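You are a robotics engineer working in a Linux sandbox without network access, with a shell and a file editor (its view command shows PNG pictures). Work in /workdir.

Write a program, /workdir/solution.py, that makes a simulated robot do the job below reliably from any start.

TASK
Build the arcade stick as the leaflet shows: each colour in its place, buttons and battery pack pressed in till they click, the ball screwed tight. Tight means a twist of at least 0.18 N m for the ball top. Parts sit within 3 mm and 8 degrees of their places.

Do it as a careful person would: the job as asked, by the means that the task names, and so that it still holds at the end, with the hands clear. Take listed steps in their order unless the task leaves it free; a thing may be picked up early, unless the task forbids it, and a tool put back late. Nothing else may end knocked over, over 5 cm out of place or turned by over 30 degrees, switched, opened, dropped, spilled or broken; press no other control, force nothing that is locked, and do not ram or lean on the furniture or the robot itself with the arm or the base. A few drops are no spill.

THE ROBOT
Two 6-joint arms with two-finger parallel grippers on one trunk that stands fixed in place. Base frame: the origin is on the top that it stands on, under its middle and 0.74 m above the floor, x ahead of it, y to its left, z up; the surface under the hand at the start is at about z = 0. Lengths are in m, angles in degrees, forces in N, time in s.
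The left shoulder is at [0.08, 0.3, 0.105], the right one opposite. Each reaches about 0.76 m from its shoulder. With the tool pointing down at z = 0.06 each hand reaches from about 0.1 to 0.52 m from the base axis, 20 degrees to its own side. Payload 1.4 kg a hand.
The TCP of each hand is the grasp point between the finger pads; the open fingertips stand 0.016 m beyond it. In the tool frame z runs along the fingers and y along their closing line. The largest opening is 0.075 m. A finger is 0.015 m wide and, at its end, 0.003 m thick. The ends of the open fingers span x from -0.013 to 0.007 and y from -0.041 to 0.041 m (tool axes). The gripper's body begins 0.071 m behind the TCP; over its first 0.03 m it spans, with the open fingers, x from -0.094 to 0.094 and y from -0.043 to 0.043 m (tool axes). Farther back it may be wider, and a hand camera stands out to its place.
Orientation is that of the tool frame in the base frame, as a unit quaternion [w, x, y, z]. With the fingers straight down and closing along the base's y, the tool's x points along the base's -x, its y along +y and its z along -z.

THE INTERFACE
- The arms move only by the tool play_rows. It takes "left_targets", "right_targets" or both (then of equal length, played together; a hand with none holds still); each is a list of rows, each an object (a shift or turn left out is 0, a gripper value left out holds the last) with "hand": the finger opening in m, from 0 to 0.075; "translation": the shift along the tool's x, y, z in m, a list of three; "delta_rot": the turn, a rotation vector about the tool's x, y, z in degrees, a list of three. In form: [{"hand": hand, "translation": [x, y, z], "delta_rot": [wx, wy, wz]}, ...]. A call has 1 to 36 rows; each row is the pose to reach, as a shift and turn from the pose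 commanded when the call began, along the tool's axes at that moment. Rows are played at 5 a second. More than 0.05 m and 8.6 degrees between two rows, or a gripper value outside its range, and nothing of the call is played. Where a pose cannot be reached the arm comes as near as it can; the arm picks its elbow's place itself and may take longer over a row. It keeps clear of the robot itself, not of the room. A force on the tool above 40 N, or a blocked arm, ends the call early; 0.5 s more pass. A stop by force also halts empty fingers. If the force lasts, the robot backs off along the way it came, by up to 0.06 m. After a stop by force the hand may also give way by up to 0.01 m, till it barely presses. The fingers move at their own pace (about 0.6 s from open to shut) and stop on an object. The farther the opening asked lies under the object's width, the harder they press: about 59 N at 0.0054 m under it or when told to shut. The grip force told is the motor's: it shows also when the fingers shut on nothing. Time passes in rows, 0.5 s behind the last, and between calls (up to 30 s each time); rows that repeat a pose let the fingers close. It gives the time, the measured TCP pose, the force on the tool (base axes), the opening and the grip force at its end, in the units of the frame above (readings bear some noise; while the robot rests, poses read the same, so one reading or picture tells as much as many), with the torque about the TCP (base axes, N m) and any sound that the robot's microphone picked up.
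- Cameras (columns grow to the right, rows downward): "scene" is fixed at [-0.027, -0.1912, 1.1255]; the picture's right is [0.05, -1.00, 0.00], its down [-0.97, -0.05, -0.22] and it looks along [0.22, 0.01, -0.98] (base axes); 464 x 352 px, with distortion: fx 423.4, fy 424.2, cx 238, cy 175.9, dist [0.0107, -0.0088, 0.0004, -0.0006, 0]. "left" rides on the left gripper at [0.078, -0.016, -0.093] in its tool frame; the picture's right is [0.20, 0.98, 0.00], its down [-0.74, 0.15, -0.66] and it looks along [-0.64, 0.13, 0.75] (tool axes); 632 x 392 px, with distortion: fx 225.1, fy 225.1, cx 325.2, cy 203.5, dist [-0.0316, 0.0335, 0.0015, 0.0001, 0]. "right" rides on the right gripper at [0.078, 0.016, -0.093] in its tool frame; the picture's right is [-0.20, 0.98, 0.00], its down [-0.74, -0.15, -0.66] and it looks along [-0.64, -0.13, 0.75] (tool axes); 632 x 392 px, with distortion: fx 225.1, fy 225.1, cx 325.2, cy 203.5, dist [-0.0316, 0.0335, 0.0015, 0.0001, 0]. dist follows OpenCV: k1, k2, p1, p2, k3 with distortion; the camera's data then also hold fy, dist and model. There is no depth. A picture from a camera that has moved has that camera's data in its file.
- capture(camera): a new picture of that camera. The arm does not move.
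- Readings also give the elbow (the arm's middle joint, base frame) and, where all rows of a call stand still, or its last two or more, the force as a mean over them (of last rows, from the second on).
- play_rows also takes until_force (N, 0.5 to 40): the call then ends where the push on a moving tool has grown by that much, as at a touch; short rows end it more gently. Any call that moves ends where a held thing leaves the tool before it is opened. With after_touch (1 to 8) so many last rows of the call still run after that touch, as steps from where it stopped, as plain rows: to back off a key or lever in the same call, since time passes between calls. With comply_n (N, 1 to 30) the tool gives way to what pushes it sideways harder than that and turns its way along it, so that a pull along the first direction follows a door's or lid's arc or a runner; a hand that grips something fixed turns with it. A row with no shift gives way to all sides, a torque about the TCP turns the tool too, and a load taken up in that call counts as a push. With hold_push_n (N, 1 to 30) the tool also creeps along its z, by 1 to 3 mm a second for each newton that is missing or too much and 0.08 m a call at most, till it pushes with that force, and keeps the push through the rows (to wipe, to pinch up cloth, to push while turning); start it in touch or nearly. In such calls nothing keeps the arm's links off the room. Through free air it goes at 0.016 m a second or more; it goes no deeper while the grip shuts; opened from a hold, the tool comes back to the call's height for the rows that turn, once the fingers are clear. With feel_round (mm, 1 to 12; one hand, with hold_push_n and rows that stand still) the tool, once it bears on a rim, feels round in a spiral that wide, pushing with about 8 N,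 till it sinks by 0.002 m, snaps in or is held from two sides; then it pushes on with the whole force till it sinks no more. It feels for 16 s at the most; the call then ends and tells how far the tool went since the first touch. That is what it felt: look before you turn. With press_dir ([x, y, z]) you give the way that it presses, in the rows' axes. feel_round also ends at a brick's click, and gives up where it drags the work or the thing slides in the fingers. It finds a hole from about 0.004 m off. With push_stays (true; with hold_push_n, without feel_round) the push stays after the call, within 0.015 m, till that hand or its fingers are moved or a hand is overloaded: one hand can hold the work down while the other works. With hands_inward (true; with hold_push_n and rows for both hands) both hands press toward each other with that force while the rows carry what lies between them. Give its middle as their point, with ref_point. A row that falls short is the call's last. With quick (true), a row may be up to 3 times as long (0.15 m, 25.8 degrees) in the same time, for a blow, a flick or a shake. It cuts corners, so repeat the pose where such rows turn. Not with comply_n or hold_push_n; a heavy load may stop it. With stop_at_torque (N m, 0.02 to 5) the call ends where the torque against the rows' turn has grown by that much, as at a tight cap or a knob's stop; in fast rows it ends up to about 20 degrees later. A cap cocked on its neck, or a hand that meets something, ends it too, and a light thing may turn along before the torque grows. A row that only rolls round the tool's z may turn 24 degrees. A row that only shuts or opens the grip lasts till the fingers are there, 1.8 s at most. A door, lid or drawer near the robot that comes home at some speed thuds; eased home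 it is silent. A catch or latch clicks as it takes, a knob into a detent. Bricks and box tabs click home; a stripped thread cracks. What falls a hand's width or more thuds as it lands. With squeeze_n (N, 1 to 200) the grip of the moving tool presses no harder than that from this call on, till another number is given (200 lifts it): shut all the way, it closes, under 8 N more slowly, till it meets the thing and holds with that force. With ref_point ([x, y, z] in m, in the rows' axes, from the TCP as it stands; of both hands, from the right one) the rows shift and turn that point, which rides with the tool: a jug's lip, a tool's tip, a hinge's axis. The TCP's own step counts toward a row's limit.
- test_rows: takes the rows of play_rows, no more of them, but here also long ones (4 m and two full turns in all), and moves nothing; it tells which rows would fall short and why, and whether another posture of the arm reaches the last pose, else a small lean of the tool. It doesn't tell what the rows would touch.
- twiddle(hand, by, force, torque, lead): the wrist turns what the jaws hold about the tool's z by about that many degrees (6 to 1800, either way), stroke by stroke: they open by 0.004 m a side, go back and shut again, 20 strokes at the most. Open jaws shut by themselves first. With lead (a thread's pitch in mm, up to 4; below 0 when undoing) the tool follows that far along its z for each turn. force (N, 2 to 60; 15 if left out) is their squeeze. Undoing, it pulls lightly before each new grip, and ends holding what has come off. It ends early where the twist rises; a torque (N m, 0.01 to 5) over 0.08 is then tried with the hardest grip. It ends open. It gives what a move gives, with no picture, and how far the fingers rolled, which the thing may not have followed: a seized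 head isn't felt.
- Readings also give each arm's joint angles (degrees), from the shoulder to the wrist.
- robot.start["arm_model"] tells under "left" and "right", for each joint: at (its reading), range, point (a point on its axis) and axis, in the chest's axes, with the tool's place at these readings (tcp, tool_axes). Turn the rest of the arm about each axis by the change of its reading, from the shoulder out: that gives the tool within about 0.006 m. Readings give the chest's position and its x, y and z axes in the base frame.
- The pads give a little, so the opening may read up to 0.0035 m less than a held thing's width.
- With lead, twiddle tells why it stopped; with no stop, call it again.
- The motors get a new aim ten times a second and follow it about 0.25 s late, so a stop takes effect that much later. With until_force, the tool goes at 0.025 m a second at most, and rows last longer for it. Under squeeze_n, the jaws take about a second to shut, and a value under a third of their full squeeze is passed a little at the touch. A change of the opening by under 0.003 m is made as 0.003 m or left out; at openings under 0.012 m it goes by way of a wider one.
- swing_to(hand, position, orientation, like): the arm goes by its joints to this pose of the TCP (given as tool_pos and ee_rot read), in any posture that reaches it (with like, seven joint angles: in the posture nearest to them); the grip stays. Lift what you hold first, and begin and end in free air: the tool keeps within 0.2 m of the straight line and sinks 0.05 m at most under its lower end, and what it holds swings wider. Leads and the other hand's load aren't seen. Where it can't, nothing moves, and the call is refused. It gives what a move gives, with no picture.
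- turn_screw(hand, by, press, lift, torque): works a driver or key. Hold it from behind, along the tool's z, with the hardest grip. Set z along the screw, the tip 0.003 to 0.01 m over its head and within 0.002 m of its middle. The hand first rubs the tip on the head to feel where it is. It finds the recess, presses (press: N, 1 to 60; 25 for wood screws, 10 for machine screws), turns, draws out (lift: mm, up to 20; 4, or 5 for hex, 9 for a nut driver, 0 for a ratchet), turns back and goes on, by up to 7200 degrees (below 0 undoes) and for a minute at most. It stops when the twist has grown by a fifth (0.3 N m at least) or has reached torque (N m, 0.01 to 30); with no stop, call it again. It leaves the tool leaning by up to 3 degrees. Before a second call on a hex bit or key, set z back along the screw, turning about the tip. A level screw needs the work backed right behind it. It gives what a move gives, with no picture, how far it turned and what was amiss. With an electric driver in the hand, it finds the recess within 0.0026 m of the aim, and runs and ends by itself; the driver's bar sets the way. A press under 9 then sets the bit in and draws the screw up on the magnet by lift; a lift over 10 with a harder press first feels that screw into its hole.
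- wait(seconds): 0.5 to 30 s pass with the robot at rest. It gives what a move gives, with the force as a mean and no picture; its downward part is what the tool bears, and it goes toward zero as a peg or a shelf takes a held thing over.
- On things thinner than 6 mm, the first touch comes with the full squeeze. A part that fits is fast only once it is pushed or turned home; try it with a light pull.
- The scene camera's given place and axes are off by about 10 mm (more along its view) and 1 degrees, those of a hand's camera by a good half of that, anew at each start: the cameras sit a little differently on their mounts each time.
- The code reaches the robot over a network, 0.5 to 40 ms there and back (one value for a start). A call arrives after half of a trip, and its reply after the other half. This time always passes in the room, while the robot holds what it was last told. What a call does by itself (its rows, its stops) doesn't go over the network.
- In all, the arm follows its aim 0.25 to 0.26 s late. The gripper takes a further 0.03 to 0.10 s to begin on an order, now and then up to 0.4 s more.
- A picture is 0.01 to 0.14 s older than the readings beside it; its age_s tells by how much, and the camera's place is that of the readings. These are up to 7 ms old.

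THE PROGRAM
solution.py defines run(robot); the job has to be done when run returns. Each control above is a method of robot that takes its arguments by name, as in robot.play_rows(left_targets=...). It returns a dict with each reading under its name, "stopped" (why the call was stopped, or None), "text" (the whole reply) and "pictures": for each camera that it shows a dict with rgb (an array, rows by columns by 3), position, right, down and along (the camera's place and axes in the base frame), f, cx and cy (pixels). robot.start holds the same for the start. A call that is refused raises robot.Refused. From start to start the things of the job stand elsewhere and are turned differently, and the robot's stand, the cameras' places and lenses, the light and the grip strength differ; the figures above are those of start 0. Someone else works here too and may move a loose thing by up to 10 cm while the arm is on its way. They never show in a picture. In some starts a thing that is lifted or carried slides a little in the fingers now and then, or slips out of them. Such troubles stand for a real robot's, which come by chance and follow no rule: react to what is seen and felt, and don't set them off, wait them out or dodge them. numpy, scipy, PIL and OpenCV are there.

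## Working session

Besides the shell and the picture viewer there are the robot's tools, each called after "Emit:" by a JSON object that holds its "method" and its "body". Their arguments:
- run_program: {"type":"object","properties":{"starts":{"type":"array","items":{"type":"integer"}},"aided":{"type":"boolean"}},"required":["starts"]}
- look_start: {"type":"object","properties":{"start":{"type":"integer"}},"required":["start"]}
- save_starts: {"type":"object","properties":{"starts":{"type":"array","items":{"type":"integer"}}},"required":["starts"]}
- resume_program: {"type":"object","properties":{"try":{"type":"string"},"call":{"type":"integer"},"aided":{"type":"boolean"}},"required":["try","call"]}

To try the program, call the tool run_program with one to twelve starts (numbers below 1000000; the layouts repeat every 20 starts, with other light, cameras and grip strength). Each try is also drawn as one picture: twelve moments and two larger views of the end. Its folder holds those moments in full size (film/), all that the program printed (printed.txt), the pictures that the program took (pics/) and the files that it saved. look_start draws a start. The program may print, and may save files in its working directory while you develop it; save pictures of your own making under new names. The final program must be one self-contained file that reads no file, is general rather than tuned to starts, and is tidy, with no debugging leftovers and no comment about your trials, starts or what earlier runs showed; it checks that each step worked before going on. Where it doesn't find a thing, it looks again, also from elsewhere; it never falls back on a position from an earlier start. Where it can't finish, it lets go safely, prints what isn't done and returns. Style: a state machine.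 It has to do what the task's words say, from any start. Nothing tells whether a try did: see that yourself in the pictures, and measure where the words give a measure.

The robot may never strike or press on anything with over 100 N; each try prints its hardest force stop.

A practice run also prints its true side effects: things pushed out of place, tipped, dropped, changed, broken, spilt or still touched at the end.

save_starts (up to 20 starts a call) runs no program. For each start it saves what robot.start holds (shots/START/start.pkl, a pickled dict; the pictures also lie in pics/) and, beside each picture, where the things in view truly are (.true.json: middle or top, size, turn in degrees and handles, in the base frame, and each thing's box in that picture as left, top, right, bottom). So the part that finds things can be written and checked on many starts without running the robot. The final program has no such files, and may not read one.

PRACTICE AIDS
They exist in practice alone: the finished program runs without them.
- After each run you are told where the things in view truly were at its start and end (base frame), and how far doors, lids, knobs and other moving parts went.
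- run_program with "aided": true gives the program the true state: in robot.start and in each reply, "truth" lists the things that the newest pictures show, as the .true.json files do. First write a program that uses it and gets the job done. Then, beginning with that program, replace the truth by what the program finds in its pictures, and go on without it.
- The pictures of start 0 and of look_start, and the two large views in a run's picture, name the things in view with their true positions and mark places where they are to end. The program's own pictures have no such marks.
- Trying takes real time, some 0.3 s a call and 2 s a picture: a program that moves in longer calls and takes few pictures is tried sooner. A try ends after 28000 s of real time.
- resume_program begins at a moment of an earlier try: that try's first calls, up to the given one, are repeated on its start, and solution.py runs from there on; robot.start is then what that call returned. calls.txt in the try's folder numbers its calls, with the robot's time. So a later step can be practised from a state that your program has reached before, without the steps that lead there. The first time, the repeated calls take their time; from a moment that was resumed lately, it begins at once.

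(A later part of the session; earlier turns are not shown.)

```bash
cd /workdir && cat src/s7.py src/dev.py src/x8.py
```

```text
# ---------------------------------------------------------------- planning

TILTS = (0, 10, -10, 20, -20, 30, -30)
LEANS = (10, -10, 17, -17)
HOVER = 0.055        # of the fingertips above the table, for a look at a part
MARGINS = (8 * MM, 3 * MM)   # by which the hand may stray from a pose without meeting the robot
DETOUR = 25          # the cost of setting a part down on the way
CROWDED = 120        # a cost at which the hand would meet something


@dataclass
class Stance:
    """A way to hold a part that stands at a place; the lower the cost, the better."""
    cost: float
    arm: Arm
    kind: Kind
    place: np.ndarray
    grasp: np.ndarray
    poses: list          # of the tool, highest first
    verdicts: dict = field(default_factory=dict)   # whether it is in reach, by margin


class Planner:
    """Chooses the arm and the way of holding a part."""

    def __init__(self, bench, part, kind, thing=None):
        self.bench, self.part, self.kind = bench, part, kind
        self.table, self.panel = bench.clearance(but=thing), bench.clearance(shaft=part.kind in HOLES)

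    def stances(self, arm, places, grasp, heights, opening, clearance, drawback):
        """The stances, best first, with the fingertips going between two heights."""
        found = []
        for place in places:
            poses = [with_tips_at(place @ grasp, height) for height in heights]
            joints = [arm.joints_for(pose) for pose in poses]
            room = min(joint_room(q) for q in joints)
            if room > 2 and all(arm.allows(q) for q in joints) and arm.allows(arm.eased_at(arm.above(arm.stance(joints[0])))):
                cost = clearance.of_arm(arm, joints, opening) + max(0, 8 - room) + abs(joints[-1][5]) / 100
                cost += sum(8 * np.exp(-(np.linalg.norm(to_step(inv(pose) @ poses[-1])[3:]) / 20) ** 2)
                            for pose in self.part.shunned if apart(pose, poses[-1]) < 0.04)
                found.append(Stance(cost + drawback(joints[-1], place), arm, self.kind, place, grasp, poses))
        return sorted(found, key=lambda stance: stance.cost)

    def on_table(self, arm, places, grasp):
        def hidden(q, place):
            return 10 * self.bench.behind_case(arm.tool_at(q) @ arm.mount, place[None, :3, 3] + [0, 0, self.kind.waist / 2], 0.01)[0]

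        return self.stances(arm, places, grasp, (HOVER, 0), self.kind.width + BERTH, self.table, hidden)

    def on_panel(self, arm, grasp):
        part, kind, case, landmarks = self.part, self.part.kind, self.bench.case, self.bench.landmarks()

        def blind(q, _):
            return 12 * max(0, 0.5 - self.bench.in_sight(arm, q, landmarks).mean())

        entry = (case @ part.entry)[2, 3] + kind.tips
        heights = entry + 0.012, max(entry - STAGES[kind][-1] * MM, PANEL_HEIGHT + 0.005)
        return self.stances(arm, kind.turned(level(case @ part.home, 0)), grasp, heights, kind.width + RELEASE, self.panel, blind)

    def takers(self):
        """For each arm that can put the part in its place, the least cost of that and the tilt of the grasp."""
        kind, found = self.part.kind, {}
        for arm, tilt in itertools.product(self.bench.workers, TILTS[:1 if kind is BALL else 5]):
            if found.get(arm, (CROWDED,))[0] > 0.3 * abs(tilt):
                for fit in self.on_panel(arm, kind.grasp(tilt))[:1]:
                    found[arm] = min(found.get(arm, (np.inf,)), (fit.cost + 0.3 * abs(tilt), tilt))
        return found

    @property
    def least_cost(self):
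        return min((cost for cost, _ in self.takers.values()), default=0)

    def first_in_reach(self, stances, margins=MARGINS):
        """The best of the stances that the robot finds clear of itself, with the first margin that allows one."""
        for margin, stance in itertools.product(margins, stances[:8]):
            if stance.cost < CROWDED and margin not in stance.verdicts:
                stance.verdicts[margin] = self.in_reach(stance, margin)
            if stance.verdicts.get(margin):
                return stance
        return None

    def in_reach(self, stance, margin):
        arm, (highest, lowest) = stance.arm, stance.poses
        if arm is not self.bench.busy:
            self.bench.call_up(arm)
        if self.bench.held is None and abs(arm.opening - self.kind.width - BERTH) > 4 * MM:
            arm.grip(self.kind.width + BERTH)
        corners = [shift(x, y) @ pose for pose in (highest, shift(z=-0.008 - margin) @ lowest)
                   for x, y in margin * np.array([(1, 0), (0, 1), (-1, 0), (0, -1)])]
        joints = [np.clip(arm.joints_for(pose), JOINT_LOW + 0.1, JOINT_HIGH - 0.1) for pose in corners]
        lead_in = np.linspace([arm.q, READY], [READY, READY + joints[0] * [1, 0, 0, 0, 0, 1]], 4)[1:]
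        return arm.passes([*lead_in[:, 0], *lead_in[:, 1], *joints], strict=False)

    def pick(self, place):
        """The best stance for taking the part up, and whether it can be taken home in that grasp."""
        bench, kind, places = self.bench, self.kind, self.kind.turned(level(place, 0))
        offers = []   # cost, stances for taking it up, and those for putting it home if there are any
        for tilt, lean in [(tilt, 0) for tilt in TILTS] + list(itertools.product(TILTS, LEANS)):
            if offers and min(offer[0] for offer in offers) < 0.3 * abs(tilt) + (DETOUR if lean else 3) and self.best_of(offers, MARGINS[:1]):
                break
            for arm, flip in itertools.product(bench.workers, (0, 180) if kind.tumble else (0,)):
                grasp = turn("z", flip) @ kind.grasp(tilt, lean)
                picks = self.on_table(arm, places, grasp)
                if picks:
                    awkward = 30 + 60 * grasp[0, 2] if kind.tumble else abs(tilt) * (0.6 if kind is COVER else 0.3)
                    cost = picks[0].cost + awkward + abs(lean) * 0.3 + (arm is not bench.busy)
                    fits = [] if lean or kind.tumble or (kind is BALL and tilt) else self.on_panel(arm, grasp)
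                    offers += [(cost + DETOUR, picks, None)] + [(cost + fit.cost - self.least_cost, picks, fits) for fit in fits[:1]]
        return self.best_of(offers, MARGINS) or (None, False)

    def salvage(self, place):
        """The best stance for taking the part off the panel."""
        heights, places = PANEL_HEIGHT + np.array([HOVER, 0.005]), self.kind.turned(level(place, PANEL_HEIGHT))
        stances = [stance for arm in self.bench.workers for tilt in TILTS[:5] for stance in self.stances(
            arm, places, self.kind.grasp(tilt), heights, self.kind.width + WIDE_BERTH, self.table, lambda *_: 0.3 * abs(tilt))]
        return self.first_in_reach(sorted(stances, key=lambda stance: stance.cost))

    def best_of(self, offers, margins):
        for margin, (_, picks, fits) in itertools.product(margins, sorted(offers, key=lambda offer: offer[0])[:12]):
            pick = self.first_in_reach(picks, [margin])
            if pick and (self.first_in_reach(fits, [margin]) if fits else self.rest(pick.arm, self.kind.righted(pick.grasp))):
                return pick, bool(fits)
        return None

    def fit(self, arm, grasp):
        """The best stance for putting the part in its place."""
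        return self.first_in_reach(self.on_panel(arm, grasp))

    def rest(self, giver, grasp):
        """A stance for setting the part down on free table, from where an arm can take it home."""
        bench, kind = self.bench, self.part.kind
        spots = bench.spots[self.table.free(bench.spots, kind.radius + 0.02) & (bench.spots[:, 0] > 0.08)][::2]
        tries, offers = [], []
        for taker, (cost, tilt) in self.takers.items():
            reaches = [np.linalg.norm(spots[:, :2] - arm.foot[:2, 3], axis=1) for arm in (giver, taker)]
            awkward = np.maximum(np.abs(reaches[0] - 0.31), np.abs(reaches[1] - 0.3))
            tries += [(30 * how + cost - self.least_cost, taker, tilt, spot) for how, spot in zip(awkward, spots)]
        for how, taker, tilt, spot in sorted(tries, key=lambda entry: entry[0])[:150]:
            places = [shift(*spot[:2]) @ turn("z", yaw) for yaw in range(0, 360, 20)]
            for drop in self.on_table(giver, places, grasp)[:3 if kind is PACK else 1]:
                picks = self.on_table(taker, kind.turned(drop.place) if kind is PACK else places, kind.grasp(tilt))
                if picks:
                    offers.append((drop.cost + picks[0].cost + how + (taker is not giver), drop))
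            if sum(cost < 12 for cost, _ in offers) > 7:
                break
        return self.first_in_reach([drop for _, drop in sorted(offers, key=lambda offer: offer[0])])

def mm(x): return np.asarray(x)*([1e3,1e3,1e3,1,1,1] if len(x)==6 else 1e3)
# ================= development harness
import pickle, sys, time, traceback
np.set_printoptions(suppress=True, linewidth=220, precision=2)
LOG=[]
class Proxy:
    def __init__(s,r): s._r=r; s.start=r.start; s.Refused=r.Refused; s.truth=r.start.get('truth'); s.last=r.start; s.n=0; s.npic=0; s.alltruth={}; s.note_truth(r.start)
    def note_truth(s,r):
        for t in r.get('truth') or []: s.alltruth.setdefault(t['name'],[]); s.alltruth[t['name']]=[x for x in s.alltruth[t['name']] if t['name']=='small black button' and np.hypot(x['centre'][0]-t['centre'][0],x['centre'][1]-t['centre'][1])>.01]+[t]
    def __getattr__(s,k):
        f=getattr(s._r,k)
        def call(**kw):
            r=f(**kw); s.n+=1
            e={a:b for a,b in r.items() if a!='pictures'}
            if r.get('pictures'):
                e['pictures']={c:{a:b for a,b in p.items() if a!='rgb'} for c,p in r['pictures'].items()}
                if k=='capture': s.npic+=1; s.note_truth(r); s.truth=r.get('truth')
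            if 'time_s' in r and 'left_opening' in r: s.last=r
            extra=[l for l in r.get('text','').split('\n') if not l.startswith(('left_','right_','chest','time_s')) and 'joints allow' not in l and not l.startswith('stops so far') and 'every row is in reach' not in l]
            if extra and k not in('capture','test_rows'): print('   [%d %s]'%(s.n,k),' / '.join(extra)[:420])
            LOG.append(dict(call=k,kw={a:b for a,b in kw.items() if not a.endswith('_targets')},r=e,n=s.n)); return r
        return call
_look=Arm.look
def look(self):
    v=_look(self); v.index=self.robot.npic
    LOG.append(dict(call='look',h=self.name,q=self.q.copy(),aim=self.aim.copy(),opening=self.opening,pose=v.pose.copy(),mount=self.mount.copy(),wood=v.wood,index=v.index,truth=self.robot.truth,who=sys._getframe(1).f_code.co_name,n=self.robot.n)); return v
Arm.look=look
_follow=Arm.follow
def follow(self,path,hand=None,**kw):
    q0,a0=self.q.copy(),self.aim.copy()
    try: return _follow(self,path,hand,**kw)
    finally: LOG.append(dict(call='follow',h=self.name,q0=q0,a0=a0,goal=path[-1],q=self.q.copy(),aim=self.aim.copy(),rows=len(path),who=sys._getframe(2).f_code.co_name,n=self.robot.n))
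Arm.follow=follow
def mm_(x): return np.asarray(x)*([1e3,1e3,1e3,1,1,1] if len(x)==6 else 1e3)
def tr(robot,*names): return [(t['name'][:5],t['centre'],t['yaw'],t['tilt']) for t in robot.last.get('truth') or [] if t['name'] in names]
_pinit=Planner.__init__
def pinit(self,bench,part,kind,thing=None):
    _pinit(self,bench,part,kind,thing)
    if thing is not None: LOG.append(dict(call='snap',n=bench.robot.n,part=part.name,place=thing.pose,heights=bench.room.heights.astype(np.float16),case=bench.case,things=[(t.kind.width,t.kind.height,t.colour,t.pose,t is thing) for t in bench.things],tumble=kind.tumble,placed=[p.placed for p in bench.parts],arms=[(a.base,a.offsets,a.mount,a.elbow_room,a.calibrated) for a in bench.arms]))
Planner.__init__=pinit
_run=globals().get('experiment') or run
def run(robot):
    so=sys.stdout; sys.stdout=open('out.txt','w',buffering=1); t=time.time(); p=Proxy(robot); LOG.append(dict(call='start',truth=p.truth))
    try: _run(p)
    except Exception: traceback.print_exc(file=sys.stdout)
    finally:
        print('END calls',p.n,'pics',p.npic,'real',round(time.time()-t),'sim',p.last['time_s']); sys.stdout.close(); sys.stdout=so; pickle.dump(LOG,open('log.pkl','wb'))
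        print(''.join(open('out.txt').readlines()[-2:])[-200:])
def experiment(robot):
    """lets go of each part once on its way, to practise the recovery"""
    job=Job(robot); rng=np.random.default_rng(int(abs(robot.start['left_tool_pos'][0])*1e5)); when={}; play=Arm.play
    def play_(arm,aims,hand=None,**kw):
        name=job.part.name
        if job.held is not None and hand is None and not job.part.placed and job.part.kind is not BALL and len(aims)>2:
            when.setdefault(name,int(rng.integers(3,42)))
            k=when[name]; when[name]-=len(aims)
            if 0<=k<len(aims):
                print('@@ DROP',name,sys._getframe(2).f_code.co_name[:4]+str(int(1e3*tip_height(arm.tool_at(aims[k])))))
                rows=arm.rows(np.array(aims[:k+3]))
                try: play(arm,aims[:max(k,1)]); play(arm,(aims+aims[-1:]*2)[k:k+3],job.gripped+.01)
                finally: arm.rise(.03); job.held,h=None,job.held; arm.grip(0); job.held=h
                raise Interrupted('let go on purpose')
        return play(arm,aims,hand,**kw)
    Arm.play=play_; job.run()
```

```bash
cd /workdir && sed -n 1,290p src/s8.py
```

```text
# ---------------------------------------------------------------- the job

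CARRYING_GRIP = 20     # N
HARDEST_PRESS = 32     # N
TIGHT = 0.38           # N m as read, which includes the wrist's friction
THREAD_PITCH = 1 * MM
MOST_FAILURES = 16     # with one part
MOST_STOPS = 60        # moves ended early, in all


class Job:
    """The state machine: each state is a method that returns the next one, or None at the end."""

    def __init__(self, robot):
        self.robot, self.bench = robot, Bench(robot)
        self.part, self.thing = self.bench.parts[0], None
        self.pick, self.direct = None, False   # the stance for taking the part up, and whether it goes home in that grasp
        self.place = None      # of the part on the table, or where it was last known to be
        self.target = None     # its pose in the case's frame when it is home
        self.goal = None       # the pose of the tool that is being worked at
        self.gripped = 0.0     # the opening of the hand that has it
        self.misses = 0        # failures since it was taken up
        self.stroke = []       # the ball's yaws through which the wrist can turn it, clockwise
        self.turned = self.start_height = 0.0

    def run(self):
        state, stops = self.prepare, 0
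        while state and (stops < MOST_STOPS or self.held is not None):
            print(state.__name__.upper(), self.part.name if state.__name__ == "think" else "", self.robot.n)  #D
            try:
                state = state()
            except (Interrupted, self.robot.Refused) as trouble:
                state, stops = self.failed(self.recover, trouble), stops + 1
        missing = [part.name for part in self.bench.parts if not part.done]
        print("Not done: " + ", ".join(missing) if missing else "The arcade stick is built.")

    @property
    def arm(self):
        return self.pick.arm

    @property
    def held(self):
        return self.bench.held

    @held.setter
    def held(self, pose):
        self.bench.held = pose

    def failed(self, then, why):
        """Counts a setback against the present part and names the state to go on with."""
        part = self.part
        print(f"{part.name}: {why}")
        print("!! FAILED", why)  #D
        part.failures += 1
        self.misses += 1
        if self.goal is not None:
            part.shunned.append(self.goal)
        if part.failures >= 3:
            self.bench.upset.add(part.colour)
        return self.give_up if part.abandoned or part.failures > MOST_FAILURES else then

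    # Getting to know the table

    def prepare(self):
        bench = self.bench
        bench.see_case(self.robot.start["pictures"]["scene"])
        for arm in bench.arms:
            arm.follow(arm.way_to(READY))
            arm.fold(FOLDED)
            arm.find_camera()
        bench.overview()
        for arm in bench.arms:
            arm.elbow_room = max(arm.elbow_room, bench.room.breadth(arm.side) - 0.3 - 0.08)
        print("elbow room", [arm.elbow_room for arm in bench.arms])  #D
        bench.wonder()
        return self.calibrate

    def calibrate(self):
        """Ties each arm to the case, which must not have moved meanwhile."""
        bench = self.bench
        for arm in sorted(bench.arms, key=lambda arm: apart(arm.foot, bench.case)):
            for _ in range(3):
                views, case = bench.calibrate(arm), bench.case
                if bench.overview() < 6 * MM:
                    bench.case = case
                    break
            print("cal", arm.name, len(views), mm(arm.base[:3, 3]), arm.offsets)  #D
            for q, view in views:
                bench.take_in(arm, q, view)
        return self.survey if bench.workers else self.failed(self.calibrate, "the case is not made out")

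    def survey(self):
        bench = self.bench
        for _ in range(4):
            if all(bench.find(part) for part in bench.parts) or not bench.explore():
                break
        return self.choose

    # Taking a part up

    def choose(self):
        """Takes the next step of the leaflet; what goes on the shaft needs what lies under it."""
        for part in self.bench.parts if self.bench.workers else ():
            if not part.done and not part.abandoned:
                self.part, self.place = part, self.place if part is self.part else None
                return self.think
            if not part.done and part.kind not in HOLES:
                break
        return self.finish

    def think(self):
        self.thing, self.goal, self.target = self.bench.find(self.part, 0.8), None, None
        if self.thing is None:
            return self.search
        self.place = self.thing.pose
        self.pick, self.direct = Planner(self.bench, self.part, self.thing.shape(self.part), self.thing).pick(self.place)
        if self.pick is None:
            self.bench.wonder(self.place)
            self.bench.explore()
            self.thing.doubt(self.part)
            return self.failed(self.think, "no way to take it")
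        print("  plan", self.pick.arm.name, self.direct, "tumble %.0f tilt %.0f lean %.0f cost %.1f yaw %.0f" % (self.pick.kind.tumble, 57.3 * np.arcsin(self.pick.grasp[0, 2]), 57.3 * self.pick.grasp[2, 1], self.pick.cost, yaw_of(self.pick.place)), self.arm.joints_for(self.pick.poses[1]).round(), mm(self.place[:2, 3]))  #D
        return self.approach

    def search(self):
        """Looks round where the part last was, then everywhere."""
        for near, views in ((self.place, 4), (None, 10)):
            self.bench.wonder(near)
            for _ in range(views):
                self.bench.explore()
                if self.bench.find(self.part):
                    return self.think
        self.bench.overview()
        self.part.failures += 4
        return self.failed(self.inspect, "not found")

    def forget(self):
        self.bench.things = [thing for thing in self.bench.things if thing is not self.thing]

    def locate(self, view, place, span):
        return self.bench.locate(view, self.pick.kind, self.part.colour, place, span)

    def approach(self):
        """Hovers over the part and makes sure that it is there, with room for the fingers."""
        bench, arm, pick, thing = self.bench, self.arm, self.pick, self.thing
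        self.goal = pick.poses[0]
        bench.travel(arm, arm.joints_for(self.goal), pick.kind.width + BERTH)
        view = arm.look()
        bench.take_in(arm, arm.q, view)
        if thing not in bench.things or thing.likeness(self.part) < 1:
            thing.doubt(self.part)
            return self.failed(self.think, "not where it was")
        turned = abs(wrap(yaw_of(thing.pose) - yaw_of(pick.place), pick.kind.symmetry))
        if thing.shape(self.part) is not pick.kind or turned > 14 or apart(thing.pose, pick.place) > 0.016:
            self.goal = None
            return self.failed(self.think, "it lies otherwise")
        place = self.locate(view, pick.place, 14 * MM)
        if place is None:
            self.forget()
            return self.failed(self.think, "not made out")
        self.place = thing.pose = place
        lowest = arm.joints_for(with_tips_at(place @ pick.grasp, 0))
        if bench.clearance(but=thing).of_arm(arm, [lowest], arm.opening) > pick.cost + 40:
            return self.failed(self.think, "something is in the way")
        return self.straddle

    def straddle(self):
        """Lowers the open fingers round the part till they touch the table, which tells its height."""
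        arm, grasp, kind = self.arm, self.pick.grasp, self.pick.kind
        slant = arm.opening / 2 * abs(grasp[2, 1])
        arm.glide(with_tips_at(self.place @ grasp, kind.height + slant + 8 * MM))
        view = arm.look()
        place = self.locate(view, self.place, 6 * MM)
        if place is None:
            self.thing.doubt(self.part)
            return self.failed(self.retreat, "gone from under the hand")
        arm.settle(with_tips_at(place @ grasp, kind.height + slant + 8 * MM), 1.8 * MM)
        table = arm.feel(place @ grasp, slant) - slant
        print("   table %.1f push %.1f" % (table / MM, arm.push))  #D
        if table > 12 * MM:
            self.thing.doubt(self.part)
            return self.failed(self.retreat, "the fingers met something")
        to_eye = view.pose[:3, 3] - place[:3, 3] - [0, 0, kind.height / 2]
        self.place = shift(*to_eye * table / to_eye[2]) @ place
        return self.take

    def take(self):
        arm, grasp, kind = self.arm, self.pick.grasp, self.pick.kind
        arm.settle(self.place @ grasp, 1.2 * MM)
        place = self.locate(arm.look(), self.place, 4 * MM)
        if place is None:
            self.thing.doubt(self.part)
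            return self.failed(self.retreat, "gone from between the fingers")
        arm.settle(place @ grasp, 2.5 * MM)
        miss = to_step(grasp @ inv(arm.tool) @ place)
        print("   take", mm(miss))  #D
        if not self.close_on(from_step(miss * [1, 0, 1, 0, 1, 0]), kind.width - 4 * MM, kind.width + (4 if kind.tumble else 1.5) * MM):
            self.thing.doubt(self.part)
            return self.failed(self.retreat, "not the width of the part")
        self.forget()
        arm.rise(HOVER - kind.tips)
        return self.bring if self.direct else self.set_down

    def close_on(self, offset, narrowest, widest):
        """Grips the part, which is off the planned grasp by an offset; returns whether the opening bears that out."""
        arm, before = self.arm, self.arm.opening
        arm.grip(0, squeeze_n=CARRYING_GRIP)
        print("   opening %.1f" % (arm.opening / MM))  #D
        if narrowest < arm.opening < widest:
            self.held, self.gripped, self.misses, arm.heard_snap = inv(self.pick.grasp) @ offset, arm.opening, 0, False
        else:
            arm.grip(before)
        return self.held is not None

    def has_hold(self):
        return self.arm.opening > (self.gripped - 2 * MM if self.direct else self.gripped / 2)

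    def clear(self, arm):
        """Lifts a hand clear of the loose parts and, over the case, of the shaft."""
        height = 0.11 if self.bench.on_case(arm.tool[None, :3, 3], 0.01)[0] else HOVER
        if height > tip_height(arm.tool) + 5 * MM:
            arm.rise(height - tip_height(arm.tool))

    def retreat(self):
        self.clear(self.arm)
        return self.think

    def set_down(self):
        """Puts the part on the table, as nearly upright as can be, to be taken up anew."""
        bench, arm, part, kind = self.bench, self.arm, self.part, self.pick.kind
        self.target = None
        if not self.has_hold():
            return self.lost
        grasp = kind.righted(inv(self.held))
        rest = Planner(bench, part, kind).rest(arm, grasp)
        if rest is None and self.pick.place[2, 3] > 0:
            return self.failed(self.give_up, "no room to set it down")
        self.goal, tips = (rest.poses[0], tip_height(grasp)) if rest else (self.pick.poses[0], tip_height(inv(self.held)))
        print("  rest", rest and (round(rest.cost, 1), mm(rest.place[:2, 3]), "tilt %.0f" % (57.3 * np.arcsin(grasp[0, 2])), arm.joints_for(self.goal).round()))  #D
        bench.travel(arm, arm.joints_for(self.goal))
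        if not self.has_hold():
            return self.lost
        arm.glide(with_tips_at(self.goal, tips + 0.012))
        arm.feel(self.goal, tips, pace=0.002)
        arm.relax()
        self.place, self.held, self.goal = level(arm.tool @ inv(grasp), 0), None, None
        arm.grip(self.gripped + BERTH)
        self.clear(arm)
        if part.colour in bench.upset:
            bench.take_in(arm, arm.q, arm.look())
        else:
            bench.things.append(Thing([Sighting(kind, part.colour, self.place, 0.5, (arm.tool @ arm.mount)[:3, 3])]))
        return self.failed(self.think, "set down for a new grasp")

    # Putting it in its place

    def over_home(self, height):
        """Pose of the tool with the part's underside at a height above its hole or the shaft."""
        part = self.part
        return self.bench.case @ shift(z=(part.entry - part.home)[2, 3] + height) @ self.target @ inv(self.held)

    def look_at_work(self):
        """Corrects the poses of the part in the hand and of the case; returns whether the case was made out."""
        arm, kind = self.arm, self.part.kind
        view = arm.look()
        if self.held is not None:
            fit = fit_held(view, kind, inv(arm.mount) @ self.held)
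            print("   held", mm(to_step(inv(self.held) @ arm.mount @ fit.pose)), fit.hits, round(fit.share, 2))  #D
            if fit.beats(0.35):
                self.held = self.held @ from_step(to_step(inv(self.held) @ arm.mount @ fit.pose) * [1, 0, 1, 0, 1, 0])
            view.hidden |= view.covered([carry(inv(arm.mount) @ self.held, piece) for piece in kind.pieces], 4)
        return self.bench.sight_case(view)

    def has_pivoted(self):
        return tilt_of(self.held @ self.pick.grasp) > 10

    def bring(self):
        """Takes the part over its place, high enough to clear the shaft, and finds the case from there."""
        bench, arm, part = self.bench, self.arm, self.part
        if not self.has_hold():
            return self.lost
        stance = Planner(bench, part, part.kind).fit(arm, inv(self.held)) if self.misses < 4 else None
        if stance is None:
            return self.set_down
        self.goal, self.target = stance.poses[0], part.home @ turn("z", yaw_of(stance.place) - yaw_of(bench.case))
        bench.travel(arm, arm.eased(self.over_home(SHAFT_LENGTH + 0.012 - part.entry[2, 3])))
        if not self.has_hold():
            return self.lost
```

```bash
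cd /workdir && sed -n 290,560p src/s8.py
```

```text
            return self.lost
        before = bench.case
        if not self.look_at_work():
            bench.overview()
            return self.failed(self.bring, "the case has moved")
        if self.has_pivoted():
            return self.failed(self.set_down, "it has pivoted in the fingers")
        return self.align if apart(before, bench.case) < 0.015 else self.failed(self.bring, "the case has shifted")

    def align(self):
        """Holds the part just over its place; after a miss, a little to either side of it."""
        arm = self.arm
        arm.glide(self.over_home(9 * MM))
        if not self.has_hold():
            return self.lost
        if not self.look_at_work():
            return self.failed(self.bring, "the case is not made out")
        if self.has_pivoted():
            return self.failed(self.set_down, "it has pivoted in the fingers")
        self.held = self.held @ shift((0, 0, 2 * MM, -2 * MM)[self.misses % 4])
        arm.settle(self.over_home(5 * MM))
        print("   align", mm(to_step(inv(self.over_home(5 * MM)) @ arm.tool)), self.robot.n)  #D
        return self.insert if self.has_hold() else self.lost

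    def insert(self):
        """Lowers the part gently, stage by stage; on the shaft's shoulder it is rubbed to and fro till it passes."""
        arm, kind = self.arm, self.part.kind
        for stage, depth in enumerate(STAGES[kind]):
            goal = self.over_home(-depth * MM)
            arm.glide(goal, pace=0.002)
            for radius, bearing, ease in ((6, 0, 4), (7, 30, 0), (8, 15, 4), (8, 45, 2)) if stage and kind not in HOLES else ():
                if tip_height(arm.tool) - tip_height(goal) < 3.5 * MM:
                    break
                print("   insert gap %.1f push %.1f" % ((tip_height(arm.tool) - tip_height(goal)) / MM, arm.push), mm(to_step(inv(goal) @ arm.tool)))  #D
                arm.rub(radius * MM, bearing, ease * MM)
            gap = tip_height(arm.tool) - tip_height(goal)
            print("   insert gap %.1f push %.1f" % (gap / MM, arm.push), mm(to_step(inv(goal) @ arm.tool)))  #D
            if not self.has_hold():
                return self.lost
            if gap > 3.5 * MM:
                if stage == 0 and gap > (depth + 2) * MM:
                    self.held = self.held @ shift(z=depth * MM - gap)
                arm.relax()
                arm.rise(tip_height(self.over_home(9 * MM)) - tip_height(arm.tool))
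                return self.failed(self.align if self.misses < 3 else self.set_down, "it does not go in")
        self.part.placed = True
        return self.start_thread if kind is BALL else self.let_go

    def let_go(self):
        arm, part = self.arm, self.part
        self.held, self.goal = None, arm.tool
        arm.grip(part.kind.width + RELEASE)
        top = (self.bench.case @ part.home)[2, 3] + part.kind.height
        arm.rise(max(top, 0 if part.kind in HOLES else PANEL_HEIGHT + SHAFT_LENGTH) + 0.016 - tip_height(arm.tool))
        if part.kind in HOLES:
            return self.press
        part.done = not part.abandoned
        arm.look()  #D
        return self.choose

    def press(self):
        """Presses on the part's top with the shut fingertips till it clicks."""
        arm, part = self.arm, self.part
        self.look_at_work()
        top = self.bench.case @ self.target @ shift(z=part.kind.height)
        tool = shift(*top[:3, 3] - self.goal[:3, 3]) @ self.goal @ shift(z=-TIP)
        tool = with_tips_at(tool, top[2, 3])
        arm.grip(0)
        arm.settle(shift(z=10 * MM) @ tool, 1.5 * MM)
        arm.touch(tool, 6 * MM, pace=0.003)
        for _ in range(10):
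            gap = tip_height(arm.tool) - top[2, 3]
            print("   press gap %.1f push %.1f" % (gap / MM, arm.push), mm(to_step(inv(tool) @ arm.tool)))  #D
            if arm.heard_snap or arm.push > HARDEST_PRESS or not -5 * MM < gap < 6 * MM:
                break
            arm.force(shift(z=-6 * MM))
        arm.relax()
        arm.rise(0.018)
        part.done = arm.heard_snap
        if part.done:
            return self.choose
        if gap < -5 * MM:
            part.placed = False
            return self.failed(self.inspect, "not in its hole")
        return self.failed(self.press if gap < 4 * MM and self.misses % 3 < 2 else self.reclaim, "no click")

    # Screwing the ball on

    def on_shaft(self, yaw, press=0.0):
        """Joint readings with the ball at a yaw, as far down the thread as it has been turned."""
        tool = level(self.bench.case @ self.part.home, 0)
        tool = tool @ turn("z", yaw - yaw_of(tool)) @ inv(self.held)
        return self.arm.joints_for(with_tips_at(tool, self.start_height - THREAD_PITCH * self.turned / 360 - press))

    def ball_yaw(self):
        middle = (self.stroke[0] + self.stroke[-1]) / 2
        return middle + wrap(yaw_of(self.arm.tool @ self.held) - middle)

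    def start_thread(self):
        """Rests the ball on the thread and works out how far the wrist can turn it either way."""
        arm, clearance = self.arm, self.bench.clearance(shaft=False)
        self.start_height = arm.feel(self.over_home(0), tip_height(arm.tool), pace=0.002)
        self.turned, yaw, ends = 0.0, yaw_of(arm.tool @ self.held), []
        print("   thread %.1f" % ((self.start_height - tip_height(self.over_home(0))) / MM))  #D
        for way in (6, -6):
            yaws = list(itertools.takewhile(
                lambda to: joint_room(q := self.on_shaft(to)) > 4 and arm.allows(q) and clearance.cost([arm.underside(q, 0.045)])[0] < 20,
                yaw + way * np.arange(1, 45)))
            while yaws and not arm.passes([self.on_shaft(to, 8 * MM) for to in yaws]):
                yaws = yaws[:-2]
            ends.append(yaws)
        self.stroke = ends[0][::-1] + [yaw] + ends[1]
        print("   stroke", len(self.stroke) * 6)  #D
        return self.screw if len(self.stroke) > 4 else self.failed(self.give_up, "no room to turn it")

    def screw(self):
        """Turns the ball through one stroke of the wrist, unless the twist rises."""
        arm, before = self.arm, self.ball_yaw()
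        arm.grip(0, squeeze_n=200)
        try:
            arm.follow([self.on_shaft(yaw, 5 * MM) for yaw in self.stroke if yaw < before - 2] or [arm.q], stop_at_torque=0.2)
            following = self.regrip
        except Interrupted:
            following = self.tighten
        self.turned += before - self.ball_yaw()
        print("   turned %.0f twist %.2f z %.1f" % (self.turned, arm.twist, tip_height(arm.tool) / MM), tr(self.robot, "ball top", "arcade stick case"))  #D
        return following if self.turned < 10 * 360 else self.failed(self.give_up, "it does not get tight")

    def regrip(self):
        """Opens the fingers and winds the wrist back."""
        arm, now = self.arm, self.ball_yaw()
        arm.relax()
        arm.grip(BALL.width + BERTH)
        arm.follow([self.on_shaft(yaw) for yaw in self.stroke[::-1] if yaw > now] or [arm.q])
        arm.settle(arm.tool_at(self.on_shaft(self.stroke[0])), 1.2 * MM)
        return self.screw

    def tighten(self):
        """Twists in small steps, bearing down to keep the case still, till the mean of the last readings says tight."""
        arm, axis, before = self.arm, level(self.bench.case @ self.part.home, 0), self.ball_yaw()
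        arm.force(shift(z=-8 * MM))
        twists = []
        while self.ball_yaw() > self.stroke[-1] + 3 and len(twists) < 20:
            arm.force(axis @ turn("z", -3) @ inv(axis))
            twists.append(arm.twist)
            if len(twists) >= 5 and not TIGHT / 3 < np.mean(twists[-5:]) < TIGHT:
                break
        print("   tighten %.1f" % (before - self.ball_yaw()), twists, tr(self.robot, "ball top", "arcade stick case"))  #D
        self.turned += before - self.ball_yaw()
        arm.relax()
        if len(twists) >= 5 and np.mean(twists[-5:]) >= TIGHT:
            return self.let_go
        return self.regrip if len(twists) < 5 or max(twists) > TIGHT / 2 else self.screw

    # Trouble and the end

    def recover(self):
        """Backs out of a move that was stopped."""
        arm, part = self.bench.busy, self.part
        if not self.bench.workers:
            return self.calibrate
        if part.placed and not part.done:
            return self.let_go if part.kind is not BALL or self.held is None else self.regrip if self.stroke else self.start_thread
        if self.held is not None and not self.has_hold():
            return self.lost
        if arm:
            self.clear(arm)
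        return self.choose if self.held is None else self.bring if self.direct else self.set_down

    def lost(self):
        """Decides where to look for a part that has left the fingers."""
        bench, arm, part = self.bench, self.arm, self.part
        self.held, self.place, self.goal = None, arm.tool, None
        bench.upset.add(part.colour)
        self.clear(arm)
        arm.look()  #D
        if self.target is None or apart(self.place, bench.case @ part.home) > 0.02:
            return self.failed(self.inspect if bench.on_case(self.place[None, :3, 3], 0.03)[0] else self.search, "dropped")
        self.goal, part.placed = bench.case @ self.target @ self.pick.grasp, part.kind in HOLES
        return self.failed(self.press if part.placed else self.reclaim, "dropped over its place")

    def reclaim(self):
        """Feels with the fingers for a part that sits askew in its hole or has fallen onto the shaft."""
        arm, part, kind = self.arm, self.part, self.part.kind
        part.placed = False
        self.bench.upset.add(part.colour)
        arm.grip(kind.width + RELEASE)
        for height in CATCHES.get(kind, (4 * MM,)):
            self.goal = self.bench.case @ shift(z=height) @ self.target @ self.pick.grasp
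            arm.settle(with_tips_at(self.goal, tip_height(arm.tool)), 1.5 * MM)
            arm.glide(self.goal, pace=0.004)
            if self.close_on(np.eye(4), kind.width - 4 * MM, kind.width + 4 * MM):
                part.placed = height == 0
                return self.let_go if part.placed else self.pull_out if kind in HOLES else self.insert
        self.clear(arm)
        return self.failed(self.inspect, "not in its place")

    def pull_out(self):
        self.arm.rise(0.03)
        self.look_at_work()
        return self.set_down

    def inspect(self):
        """Looks for the part on the panel."""
        bench, self.goal, self.target = self.bench, None, None
        arm = min(bench.workers, key=lambda arm: apart(arm.foot, bench.case))
        for _ in range(3):
            view = bench.view_case(arm)
            place = find_stray(view, bench.case, bench.parts, self.part) if view and bench.sight_case(view) else None
            if place is not None:
                self.place = place
                return self.salvage
        return self.search

    def salvage(self):
        """Takes the part off the panel, however it lies."""
        bench, part, kind = self.bench, self.part, self.part.kind
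        pick = Planner(bench, part, kind).salvage(self.place)
        if pick is None:
            return self.failed(self.give_up, "no way to take it off the panel")
        self.pick, self.direct, self.goal, arm = pick, False, pick.poses[0], pick.arm
        print("  salvage", arm.name, round(pick.cost, 1), mm(self.place[:2, 3]))  #D
        bench.travel(arm, arm.joints_for(self.goal), kind.width + WIDE_BERTH)
        view = arm.look()
        place = find_stray(view, bench.case, bench.parts, part) if bench.sight_case(view) else None
        if place is None or apart(place, self.place) > 0.025:
            return self.failed(self.inspect, "not seen on the panel")
        tool, panel = shift(*(place - pick.place)[:2, 3]) @ self.goal, bench.case[2, 3]
        arm.settle(with_tips_at(tool, panel + kind.radius * 2 + 6 * MM), 1.5 * MM)
        arm.glide(with_tips_at(tool, panel + 3 * MM), pace=0.004)
        arm.relax()
        if not self.close_on(shift(z=kind.tips - kind.height / 2), 0.8 * min(kind.width, kind.height), arm.opening - 2 * MM):
            self.clear(arm)
            return self.failed(self.inspect, "missed on the panel")
        self.clear(arm)
        return self.set_down

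    def give_up(self):
        """Leaves the part, on the table if it is still in the hand."""
        again, self.part.abandoned = self.part.abandoned, True
        if self.held is None:
            return self.choose
        return self.let_go if self.part.placed else self.release if again else self.set_down

    def release(self):
        """Lowers the part onto whatever is under the hand, and opens."""
        arm, tips, self.held = self.arm, tip_height(inv(self.held)), None
        under = self.bench.room.at(self.bench.clearance().heights, arm.tool[None, :3, 3])[0]
        with contextlib.suppress(Interrupted):
            arm.feel(arm.tool, min(under + tips, tip_height(arm.tool)))
        arm.grip(self.gripped + RELEASE)
        self.clear(arm)
        return self.choose

    def finish(self):
        self.bench.park()


def run(robot):
    Job(robot).run()
```

```bash
cd /workdir && sed -n 1,250p src/s3.py
```

```text
# ---------------------------------------------------------------- pictures

NEUTRAL = (-0.16, 0.42)   # log(red / green) and log(blue / green) of a grey thing, the table's taken off
HUES = {"red": (-44, 8, 0.6), "pink": (8, 43, 0.36), "purple": (43, 85, 0.5), "blue": (105, 156, 0.45), "teal": (156, 200, 0.45),
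        "green": (200, 252, 0.55), "yellow": (262, 285, 1.15), "orange": (285, 316, 1.05)}
SHADES = {"white": (0.6, 9), "grey": (0.25, 1.3), "black": (0, 0.6)}   # brightness, the table's being 1


class View:
    """A picture, its colours divided by the table's, with the lens and the pose of its camera."""

    def __init__(self, picture, wood=None):
        self.focal = np.array([picture["f"], picture.get("fy", picture["f"])])
        self.centre = np.array([picture["cx"], picture["cy"]])
        self.dist = np.array(picture.get("dist", np.zeros(5)), float)
        self.pose = shift(*picture["position"])
        axes = np.array([picture["right"], picture["down"], picture["along"]], float)
        self.pose[:3, :3] = Rotation.from_matrix(axes.T).as_matrix()
        rgb = cv2.GaussianBlur(picture["rgb"].astype(np.float32), (0, 0), 0.7)
        self.wood = table_colour(rgb) if wood is None else wood
        self.rgb = rgb / self.wood
        self.hidden = np.zeros(rgb.shape[:2], np.uint8)   # what the robot or the case hides
        self.case = np.zeros(rgb.shape[:2], bool)

    def colours(self):
        """Masks of the table and of the kit's colours; white, grey and black share one."""
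        r, g, b = np.moveaxis(cv2.GaussianBlur(self.rgb, (0, 0), 0.8) + 0.03, 2, 0)
        red, blue = np.log(r / g), np.log(b / g)
        hue, strength = np.degrees(np.arctan2(blue - NEUTRAL[1], red - NEUTRAL[0])), np.hypot(red - NEUTRAL[0], blue - NEUTRAL[1])
        masks = {name: ((hue - low) % 360 < high - low) & (strength > least) for name, (low, high, least) in HUES.items()}
        masks["wood"] = (red > -0.09) & (red < 0.22) & (blue > -0.6) & (blue < 0.15) & (g > 0.28)
        masks["plain"] = ((strength < 0.3) | ((g < 0.28) & (strength < 0.7))) & ~masks["wood"]
        return masks

    def table(self):
        """Mask of the wider stretches of wood."""
        mask = cv2.morphologyEx((self.colours["wood"] & (self.hidden == 0)).astype(np.uint8), cv2.MORPH_OPEN, disc(2))
        _, labels, stats, _ = cv2.connectedComponentsWithStats(mask)
        return (stats[:, cv2.CC_STAT_AREA] > 1200)[labels] & (mask > 0)

    def pixels(self, points):
        """Pixels of points in the camera's frame; those behind it land far outside."""
        depth = np.maximum(points[..., 2], 1e-3)
        x, y = points[..., 0] / depth, points[..., 1] / depth
        k1, k2, p1, p2, k3 = self.dist
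        r2 = np.minimum(x * x + y * y, 3.5)
        gain = 1 + r2 * (k1 + r2 * (k2 + r2 * k3))
        xy = np.clip(x * y, -2, 2)
        bent = np.stack([x * gain + 2 * p1 * xy + p2 * (r2 + 2 * np.minimum(x * x, r2)),
                         y * gain + 2 * p2 * xy + p1 * (r2 + 2 * np.minimum(y * y, r2))], -1)
        return np.clip(bent * self.focal + self.centre, -4000, 4000)

    def project(self, points):
        return self.pixels(carry(inv(self.pose), points))

    def on_level(self, pixel, height):
        """Where the ray of a pixel meets a level plane, or None."""
        lens = np.array([[self.focal[0], 0, self.centre[0]], [0, self.focal[1], self.centre[1]], [0, 0, 1]])
        ray = self.pose[:3, :3] @ np.r_[cv2.undistortPoints(np.array([[pixel]], float), lens, self.dist).ravel(), 1]
        if ray[2] > -0.2 * np.linalg.norm(ray):
            return None
        return self.pose[:3, 3] + ray * (height - self.pose[2, 3]) / ray[2]

    def covered(self, pieces, grow=0):
        """Mask of convex pieces given in the camera's frame."""
        mask = np.zeros_like(self.hidden)
        for piece in pieces:
            if piece[:, 2].min() > 0.01:
                hull = cv2.convexHull(self.pixels(piece).astype(np.float32))
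                cv2.fillConvexPoly(mask, np.round(hull * 16).astype(np.int32), 1, shift=4)
        return cv2.dilate(mask, disc(grow)) if grow else mask


def disc(radius):
    return cv2.getStructuringElement(cv2.MORPH_ELLIPSE, (2 * radius + 1,) * 2)


def sample(image, pixels, outside=None):
    """Values of an image at an array of pixels; beyond its rim the given value, else the rim's."""
    flat = pixels.reshape(-1, 2).astype(np.float32)
    grid = np.pad(flat, ((0, -len(flat) % 256 + 256), (0, 0))).reshape(-1, 256, 2)
    values = cv2.remap(image, grid, None, cv2.INTER_NEAREST if image.dtype == np.uint8 else cv2.INTER_LINEAR,
                       borderMode=cv2.BORDER_REPLICATE if outside is None else cv2.BORDER_CONSTANT, borderValue=outside or 0)
    return values.reshape((-1,) + image.shape[2:])[:len(flat)].reshape(pixels.shape[:-1] + image.shape[2:])


def table_colour(rgb):
    """The usual colour of the wooden top: the commonest of the picture's warm colours."""
    pixels = rgb[::3, ::3].reshape(-1, 3) + 1
    warmth, redness = np.log(pixels[:, 0] / pixels[:, 2]), np.log(pixels[:, 0] / pixels[:, 1])
    wooden = (warmth > 0.5) & (warmth < 1.5) & (redness > 0.08) & (redness < 0.5) & (pixels[:, 1] > 50)
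    return np.median(pixels[wooden] if wooden.sum() > 200 else pixels, axis=0).astype(np.float32)


# ---------------------------------------------------------------- fitting outlines
# An outline is an array of edge points, each with four vectors: its place, the way along the edge,
# the way out of the thing, and the mix of colours that is higher inside than outside.

DARK = -np.ones(3) / 3
ANY = np.zeros(3)      # an edge between any two colours
NOT_RED = np.array([-1.0, 0, 0])
TONES = {"red": (0.55, -0.65, -0.1), "yellow": (0.25, 0.3, -0.7), "green": (-0.8, 0.55, 0), "blue": (-0.75, 0, 0.45),
         "orange": (0.55, -0.1, -0.6), "purple": (0, -0.8, 0.5), "pink": (0.1, -0.75, 0.65), "teal": (-0.8, 0.35, 0.15),
         "white": (-0.45, 0, 0.8), "grey": (-1, 0, 0.6), "black": DARK}


def edge(start, end, count, outward, tone):
    places = start + np.outer((np.arange(count) + 0.5) / count, end - start)
    return np.stack(np.broadcast_arrays(places, end - start, outward, tone), 1)


def loop(corners, spacing, tone):
    """Evenly spread edge points round a convex polygon."""
    sides = np.roll(corners, -1, 0) - corners
    lengths = np.linalg.norm(sides, axis=1)
    ends = np.cumsum(lengths)
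    along = np.linspace(0, ends[-1], max(12, int(ends[-1] / spacing)), endpoint=False)
    side = np.searchsorted(ends, along, side="right")
    places = corners[side] + sides[side] * (1 - (ends[side] - along) / lengths[side])[:, None]
    return np.stack(np.broadcast_arrays(places, sides[side], places - corners.mean(0), tone), 1)


def silhouette(pose, piece, spacing, tone):
    """Outline of a convex piece at a pose in the camera's frame."""
    seen = carry(pose, piece)
    if seen[:, 2].min() < 0.01:
        return np.zeros((0, 4, 3))
    hull = cv2.convexHull((1000 * seen[:, :2] / seen[:, 2:]).astype(np.float32), returnPoints=False)
    return loop(piece[hull.ravel()], spacing, tone)


def in_picture(view, pose, outline, pieces):
    """The visible points of an outline, with their pixels and outward normals."""
    places, along, outward = (outline[:, i] for i in range(3))
    pixels = view.pixels(carry(pose, places))
    along, outward = (view.pixels(carry(pose, places + 1e-4 * way / np.linalg.norm(way, axis=1)[:, None])) - pixels
                      for way in (along, outward))
    normals = along[:, ::-1] * [1, -1] / (np.linalg.norm(along, axis=1)[:, None] + 1e-12)
    normals *= np.sign((normals * outward).sum(1))[:, None]
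    visible = (sample(view.hidden, pixels + 3 * normals, 1) == 0) & (sample(view.hidden, pixels - 3 * normals, 1) == 0)
    if pieces:
        visible &= sample(view.covered([carry(pose, piece) for piece in pieces]), pixels + 2 * normals) == 0
    return outline[visible], pixels[visible], normals[visible]


def contrast(differences, tones):
    return np.where(tones.any(-1), (differences * tones).sum(-1), 0.6 * np.linalg.norm(differences, axis=-1))


def nearest_edges(view, pixels, normals, tones, reach):
    """Offset along each normal to the most telling edge, and whether there is one."""
    step = 0.5 if reach < 7 else 1.0
    offsets = np.arange(-reach - 4 * step, reach + 4.5 * step, step)
    beside = np.array([-1.0, 0, 1])[:, None] * (normals[:, None, None, ::-1] * [1, -1])
    profiles = sample(view.rgb, pixels[:, None, None] + offsets[:, None, None] * normals[:, None, None] + beside).mean(2)
    drop = contrast(-ndimage.gaussian_filter1d(profiles, 1.3, axis=1, order=1, mode="nearest") / step, tones[:, None])
    before, here, after, offsets = drop[:, 2:-4], drop[:, 3:-3], drop[:, 4:-2], offsets[3:-3]
    peaks = np.where((here >= before) & (here >= after) & (here > 0.01), here, 0)
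    best = (np.sqrt(peaks) * np.exp(-0.5 * (offsets / reach) ** 2)).argmax(1)
    a, b, c, peak = (values[np.arange(len(best)), best] for values in (before, here, after, peaks))
    return offsets[best] + step * np.clip((a - c) / (2 * (a - 2 * b + c) - 1e-9), -1, 1), peak > 0


@dataclass
class Fit:
    pose: np.ndarray    # in the camera's frame
    hits: int           # outline points that lie on an edge of the picture
    share: float        # their share of the visible ones

    def beats(self, share):
        """Whether its share is above a given one, by more than a small outline may owe to chance."""
        return self.share > share + 10 / (1 + self.hits)


def fit_outline(sights, expected, leeway, reaches, start=None):
    """Pose in the camera's frame that lays outlines on the edges of pictures.

    sights: pairs of a view and a function that gives the outline and the hiding pieces at a pose.
    leeway: how far the pose may well differ from the expected one, along and about its own axes.
    """
    pose = expected if start is None else start
    leeway, nudges = np.asarray(leeway, float), np.diag([1e-5] * 3 + [1e-2] * 3)
    misses, seen = np.zeros(0), 0
    for reach in reaches:
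        matches, seen = [], 0
        for view, model in sights:
            outline, pixels, normals = in_picture(view, pose, *model(pose))
            if len(outline):
                offsets, found = nearest_edges(view, pixels, normals, outline[:, 3], reach)
                matches.append((view, outline[found, 0], (pixels + offsets[:, None] * normals)[found], normals[found]))
                seen += len(outline)
        if not matches:
            return Fit(pose, 0, 0.0)

        def miss(trial):
            return np.concatenate([((view.pixels(carry(trial, places)) - targets) * normals).sum(1)
                                   for view, places, targets, normals in matches])

        misses = miss(pose)
        slopes = np.stack([(miss(pose @ from_step(nudge)) - misses) / nudge.sum() for nudge in nudges], 1)
        off, step = to_step(inv(expected) @ pose), np.zeros(6)
        for scale in reach * np.array([0.6, 0.4, 0.25, 0.25]):
            weights = 1 / (1 + ((misses + slopes @ step) / scale) ** 2) / (0.5 + scale) ** 2
            stiffness = slopes.T @ (slopes * weights[:, None]) + np.diag(leeway ** -2)
            step = -np.linalg.solve(stiffness, slopes.T @ (weights * misses) + off / leeway ** 2)
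        pose = pose @ from_step(step)
        misses = miss(pose)
    hits = int((np.abs(misses) < 0.9).sum())
    return Fit(pose, hits, hits / max(seen, 1))


def likely_poses(sights, expected, spans, counts, gap, how_many):
    """The poses of a grid round the expected one where the outlines show the best contrast."""
    axes = [np.linspace(-span, span, count) if count > 1 else [0.0] for span, count in zip(spans, counts)]
    steps = np.array(list(itertools.product(*axes)))
    poses = np.tile(np.eye(4), (len(steps), 1, 1))
    poses[:, :3, :3], poses[:, :3, 3] = Rotation.from_rotvec(steps[:, 3:], degrees=True).as_matrix(), steps[:, :3]
    poses = (expected @ poses).astype(np.float32)
    score = np.zeros(len(poses))
    for view, model in sights:
        outline, _, normals = in_picture(view, expected, *model(expected))
        every = 1 + len(outline) // 150
        outline, normals = outline[::every], normals[::every]
        smooth = cv2.GaussianBlur(view.rgb, (0, 0), gap / 2.5)
        pixels = view.pixels(outline[:, 0].astype(np.float32) @ poses[:, :3, :3].transpose(0, 2, 1) + poses[:, None, :3, 3])
        inner, outer = sample(smooth, pixels - gap * normals), sample(smooth, pixels + gap * normals)
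        score += np.tanh(contrast(inner - outer, outline[:, 3]) / 0.12).sum(1)
    grid = score.reshape(counts)
    score[(grid < ndimage.maximum_filter(grid, 3)).ravel()] = -np.inf
    return [poses[i].astype(float) for i in np.argsort(-score)[:how_many]]


def finger_model(side, opening):
    """The edges of both fingers that stand out against what lies beyond them."""
    lines = []
    for sign in (-1, 1):
        corners = (FINGER + [0, opening / 2, 0]) * [1, sign, 1]
        spans = [(0, 1, 0.2, 0.8, 2, (0, 0, 1)), (1, 2, 0.05, 0.85, 8, (0, sign, 0)), (2, 3, 0.1, 0.9, 10, (0, sign, 0))]
        if opening / 2 - 0.016 * sign * side > 0.008 and opening > 0.03:
            spans += [(0, 4, 0.15, 0.85, 4, (0, 0, 1)), (4, 5, 0.05, 0.85, 14, (0, -sign, 0))]
        for a, b, begin, end, count, outward in spans:
            way = corners[b] - corners[a]
            lines.append(edge(corners[a] + begin * way, corners[a] + end * way, count, np.array(outward, float), DARK))
    outline = np.vstack(lines)
    return lambda pose: (outline, [])


def part_model(kind, tone=ANY):
```

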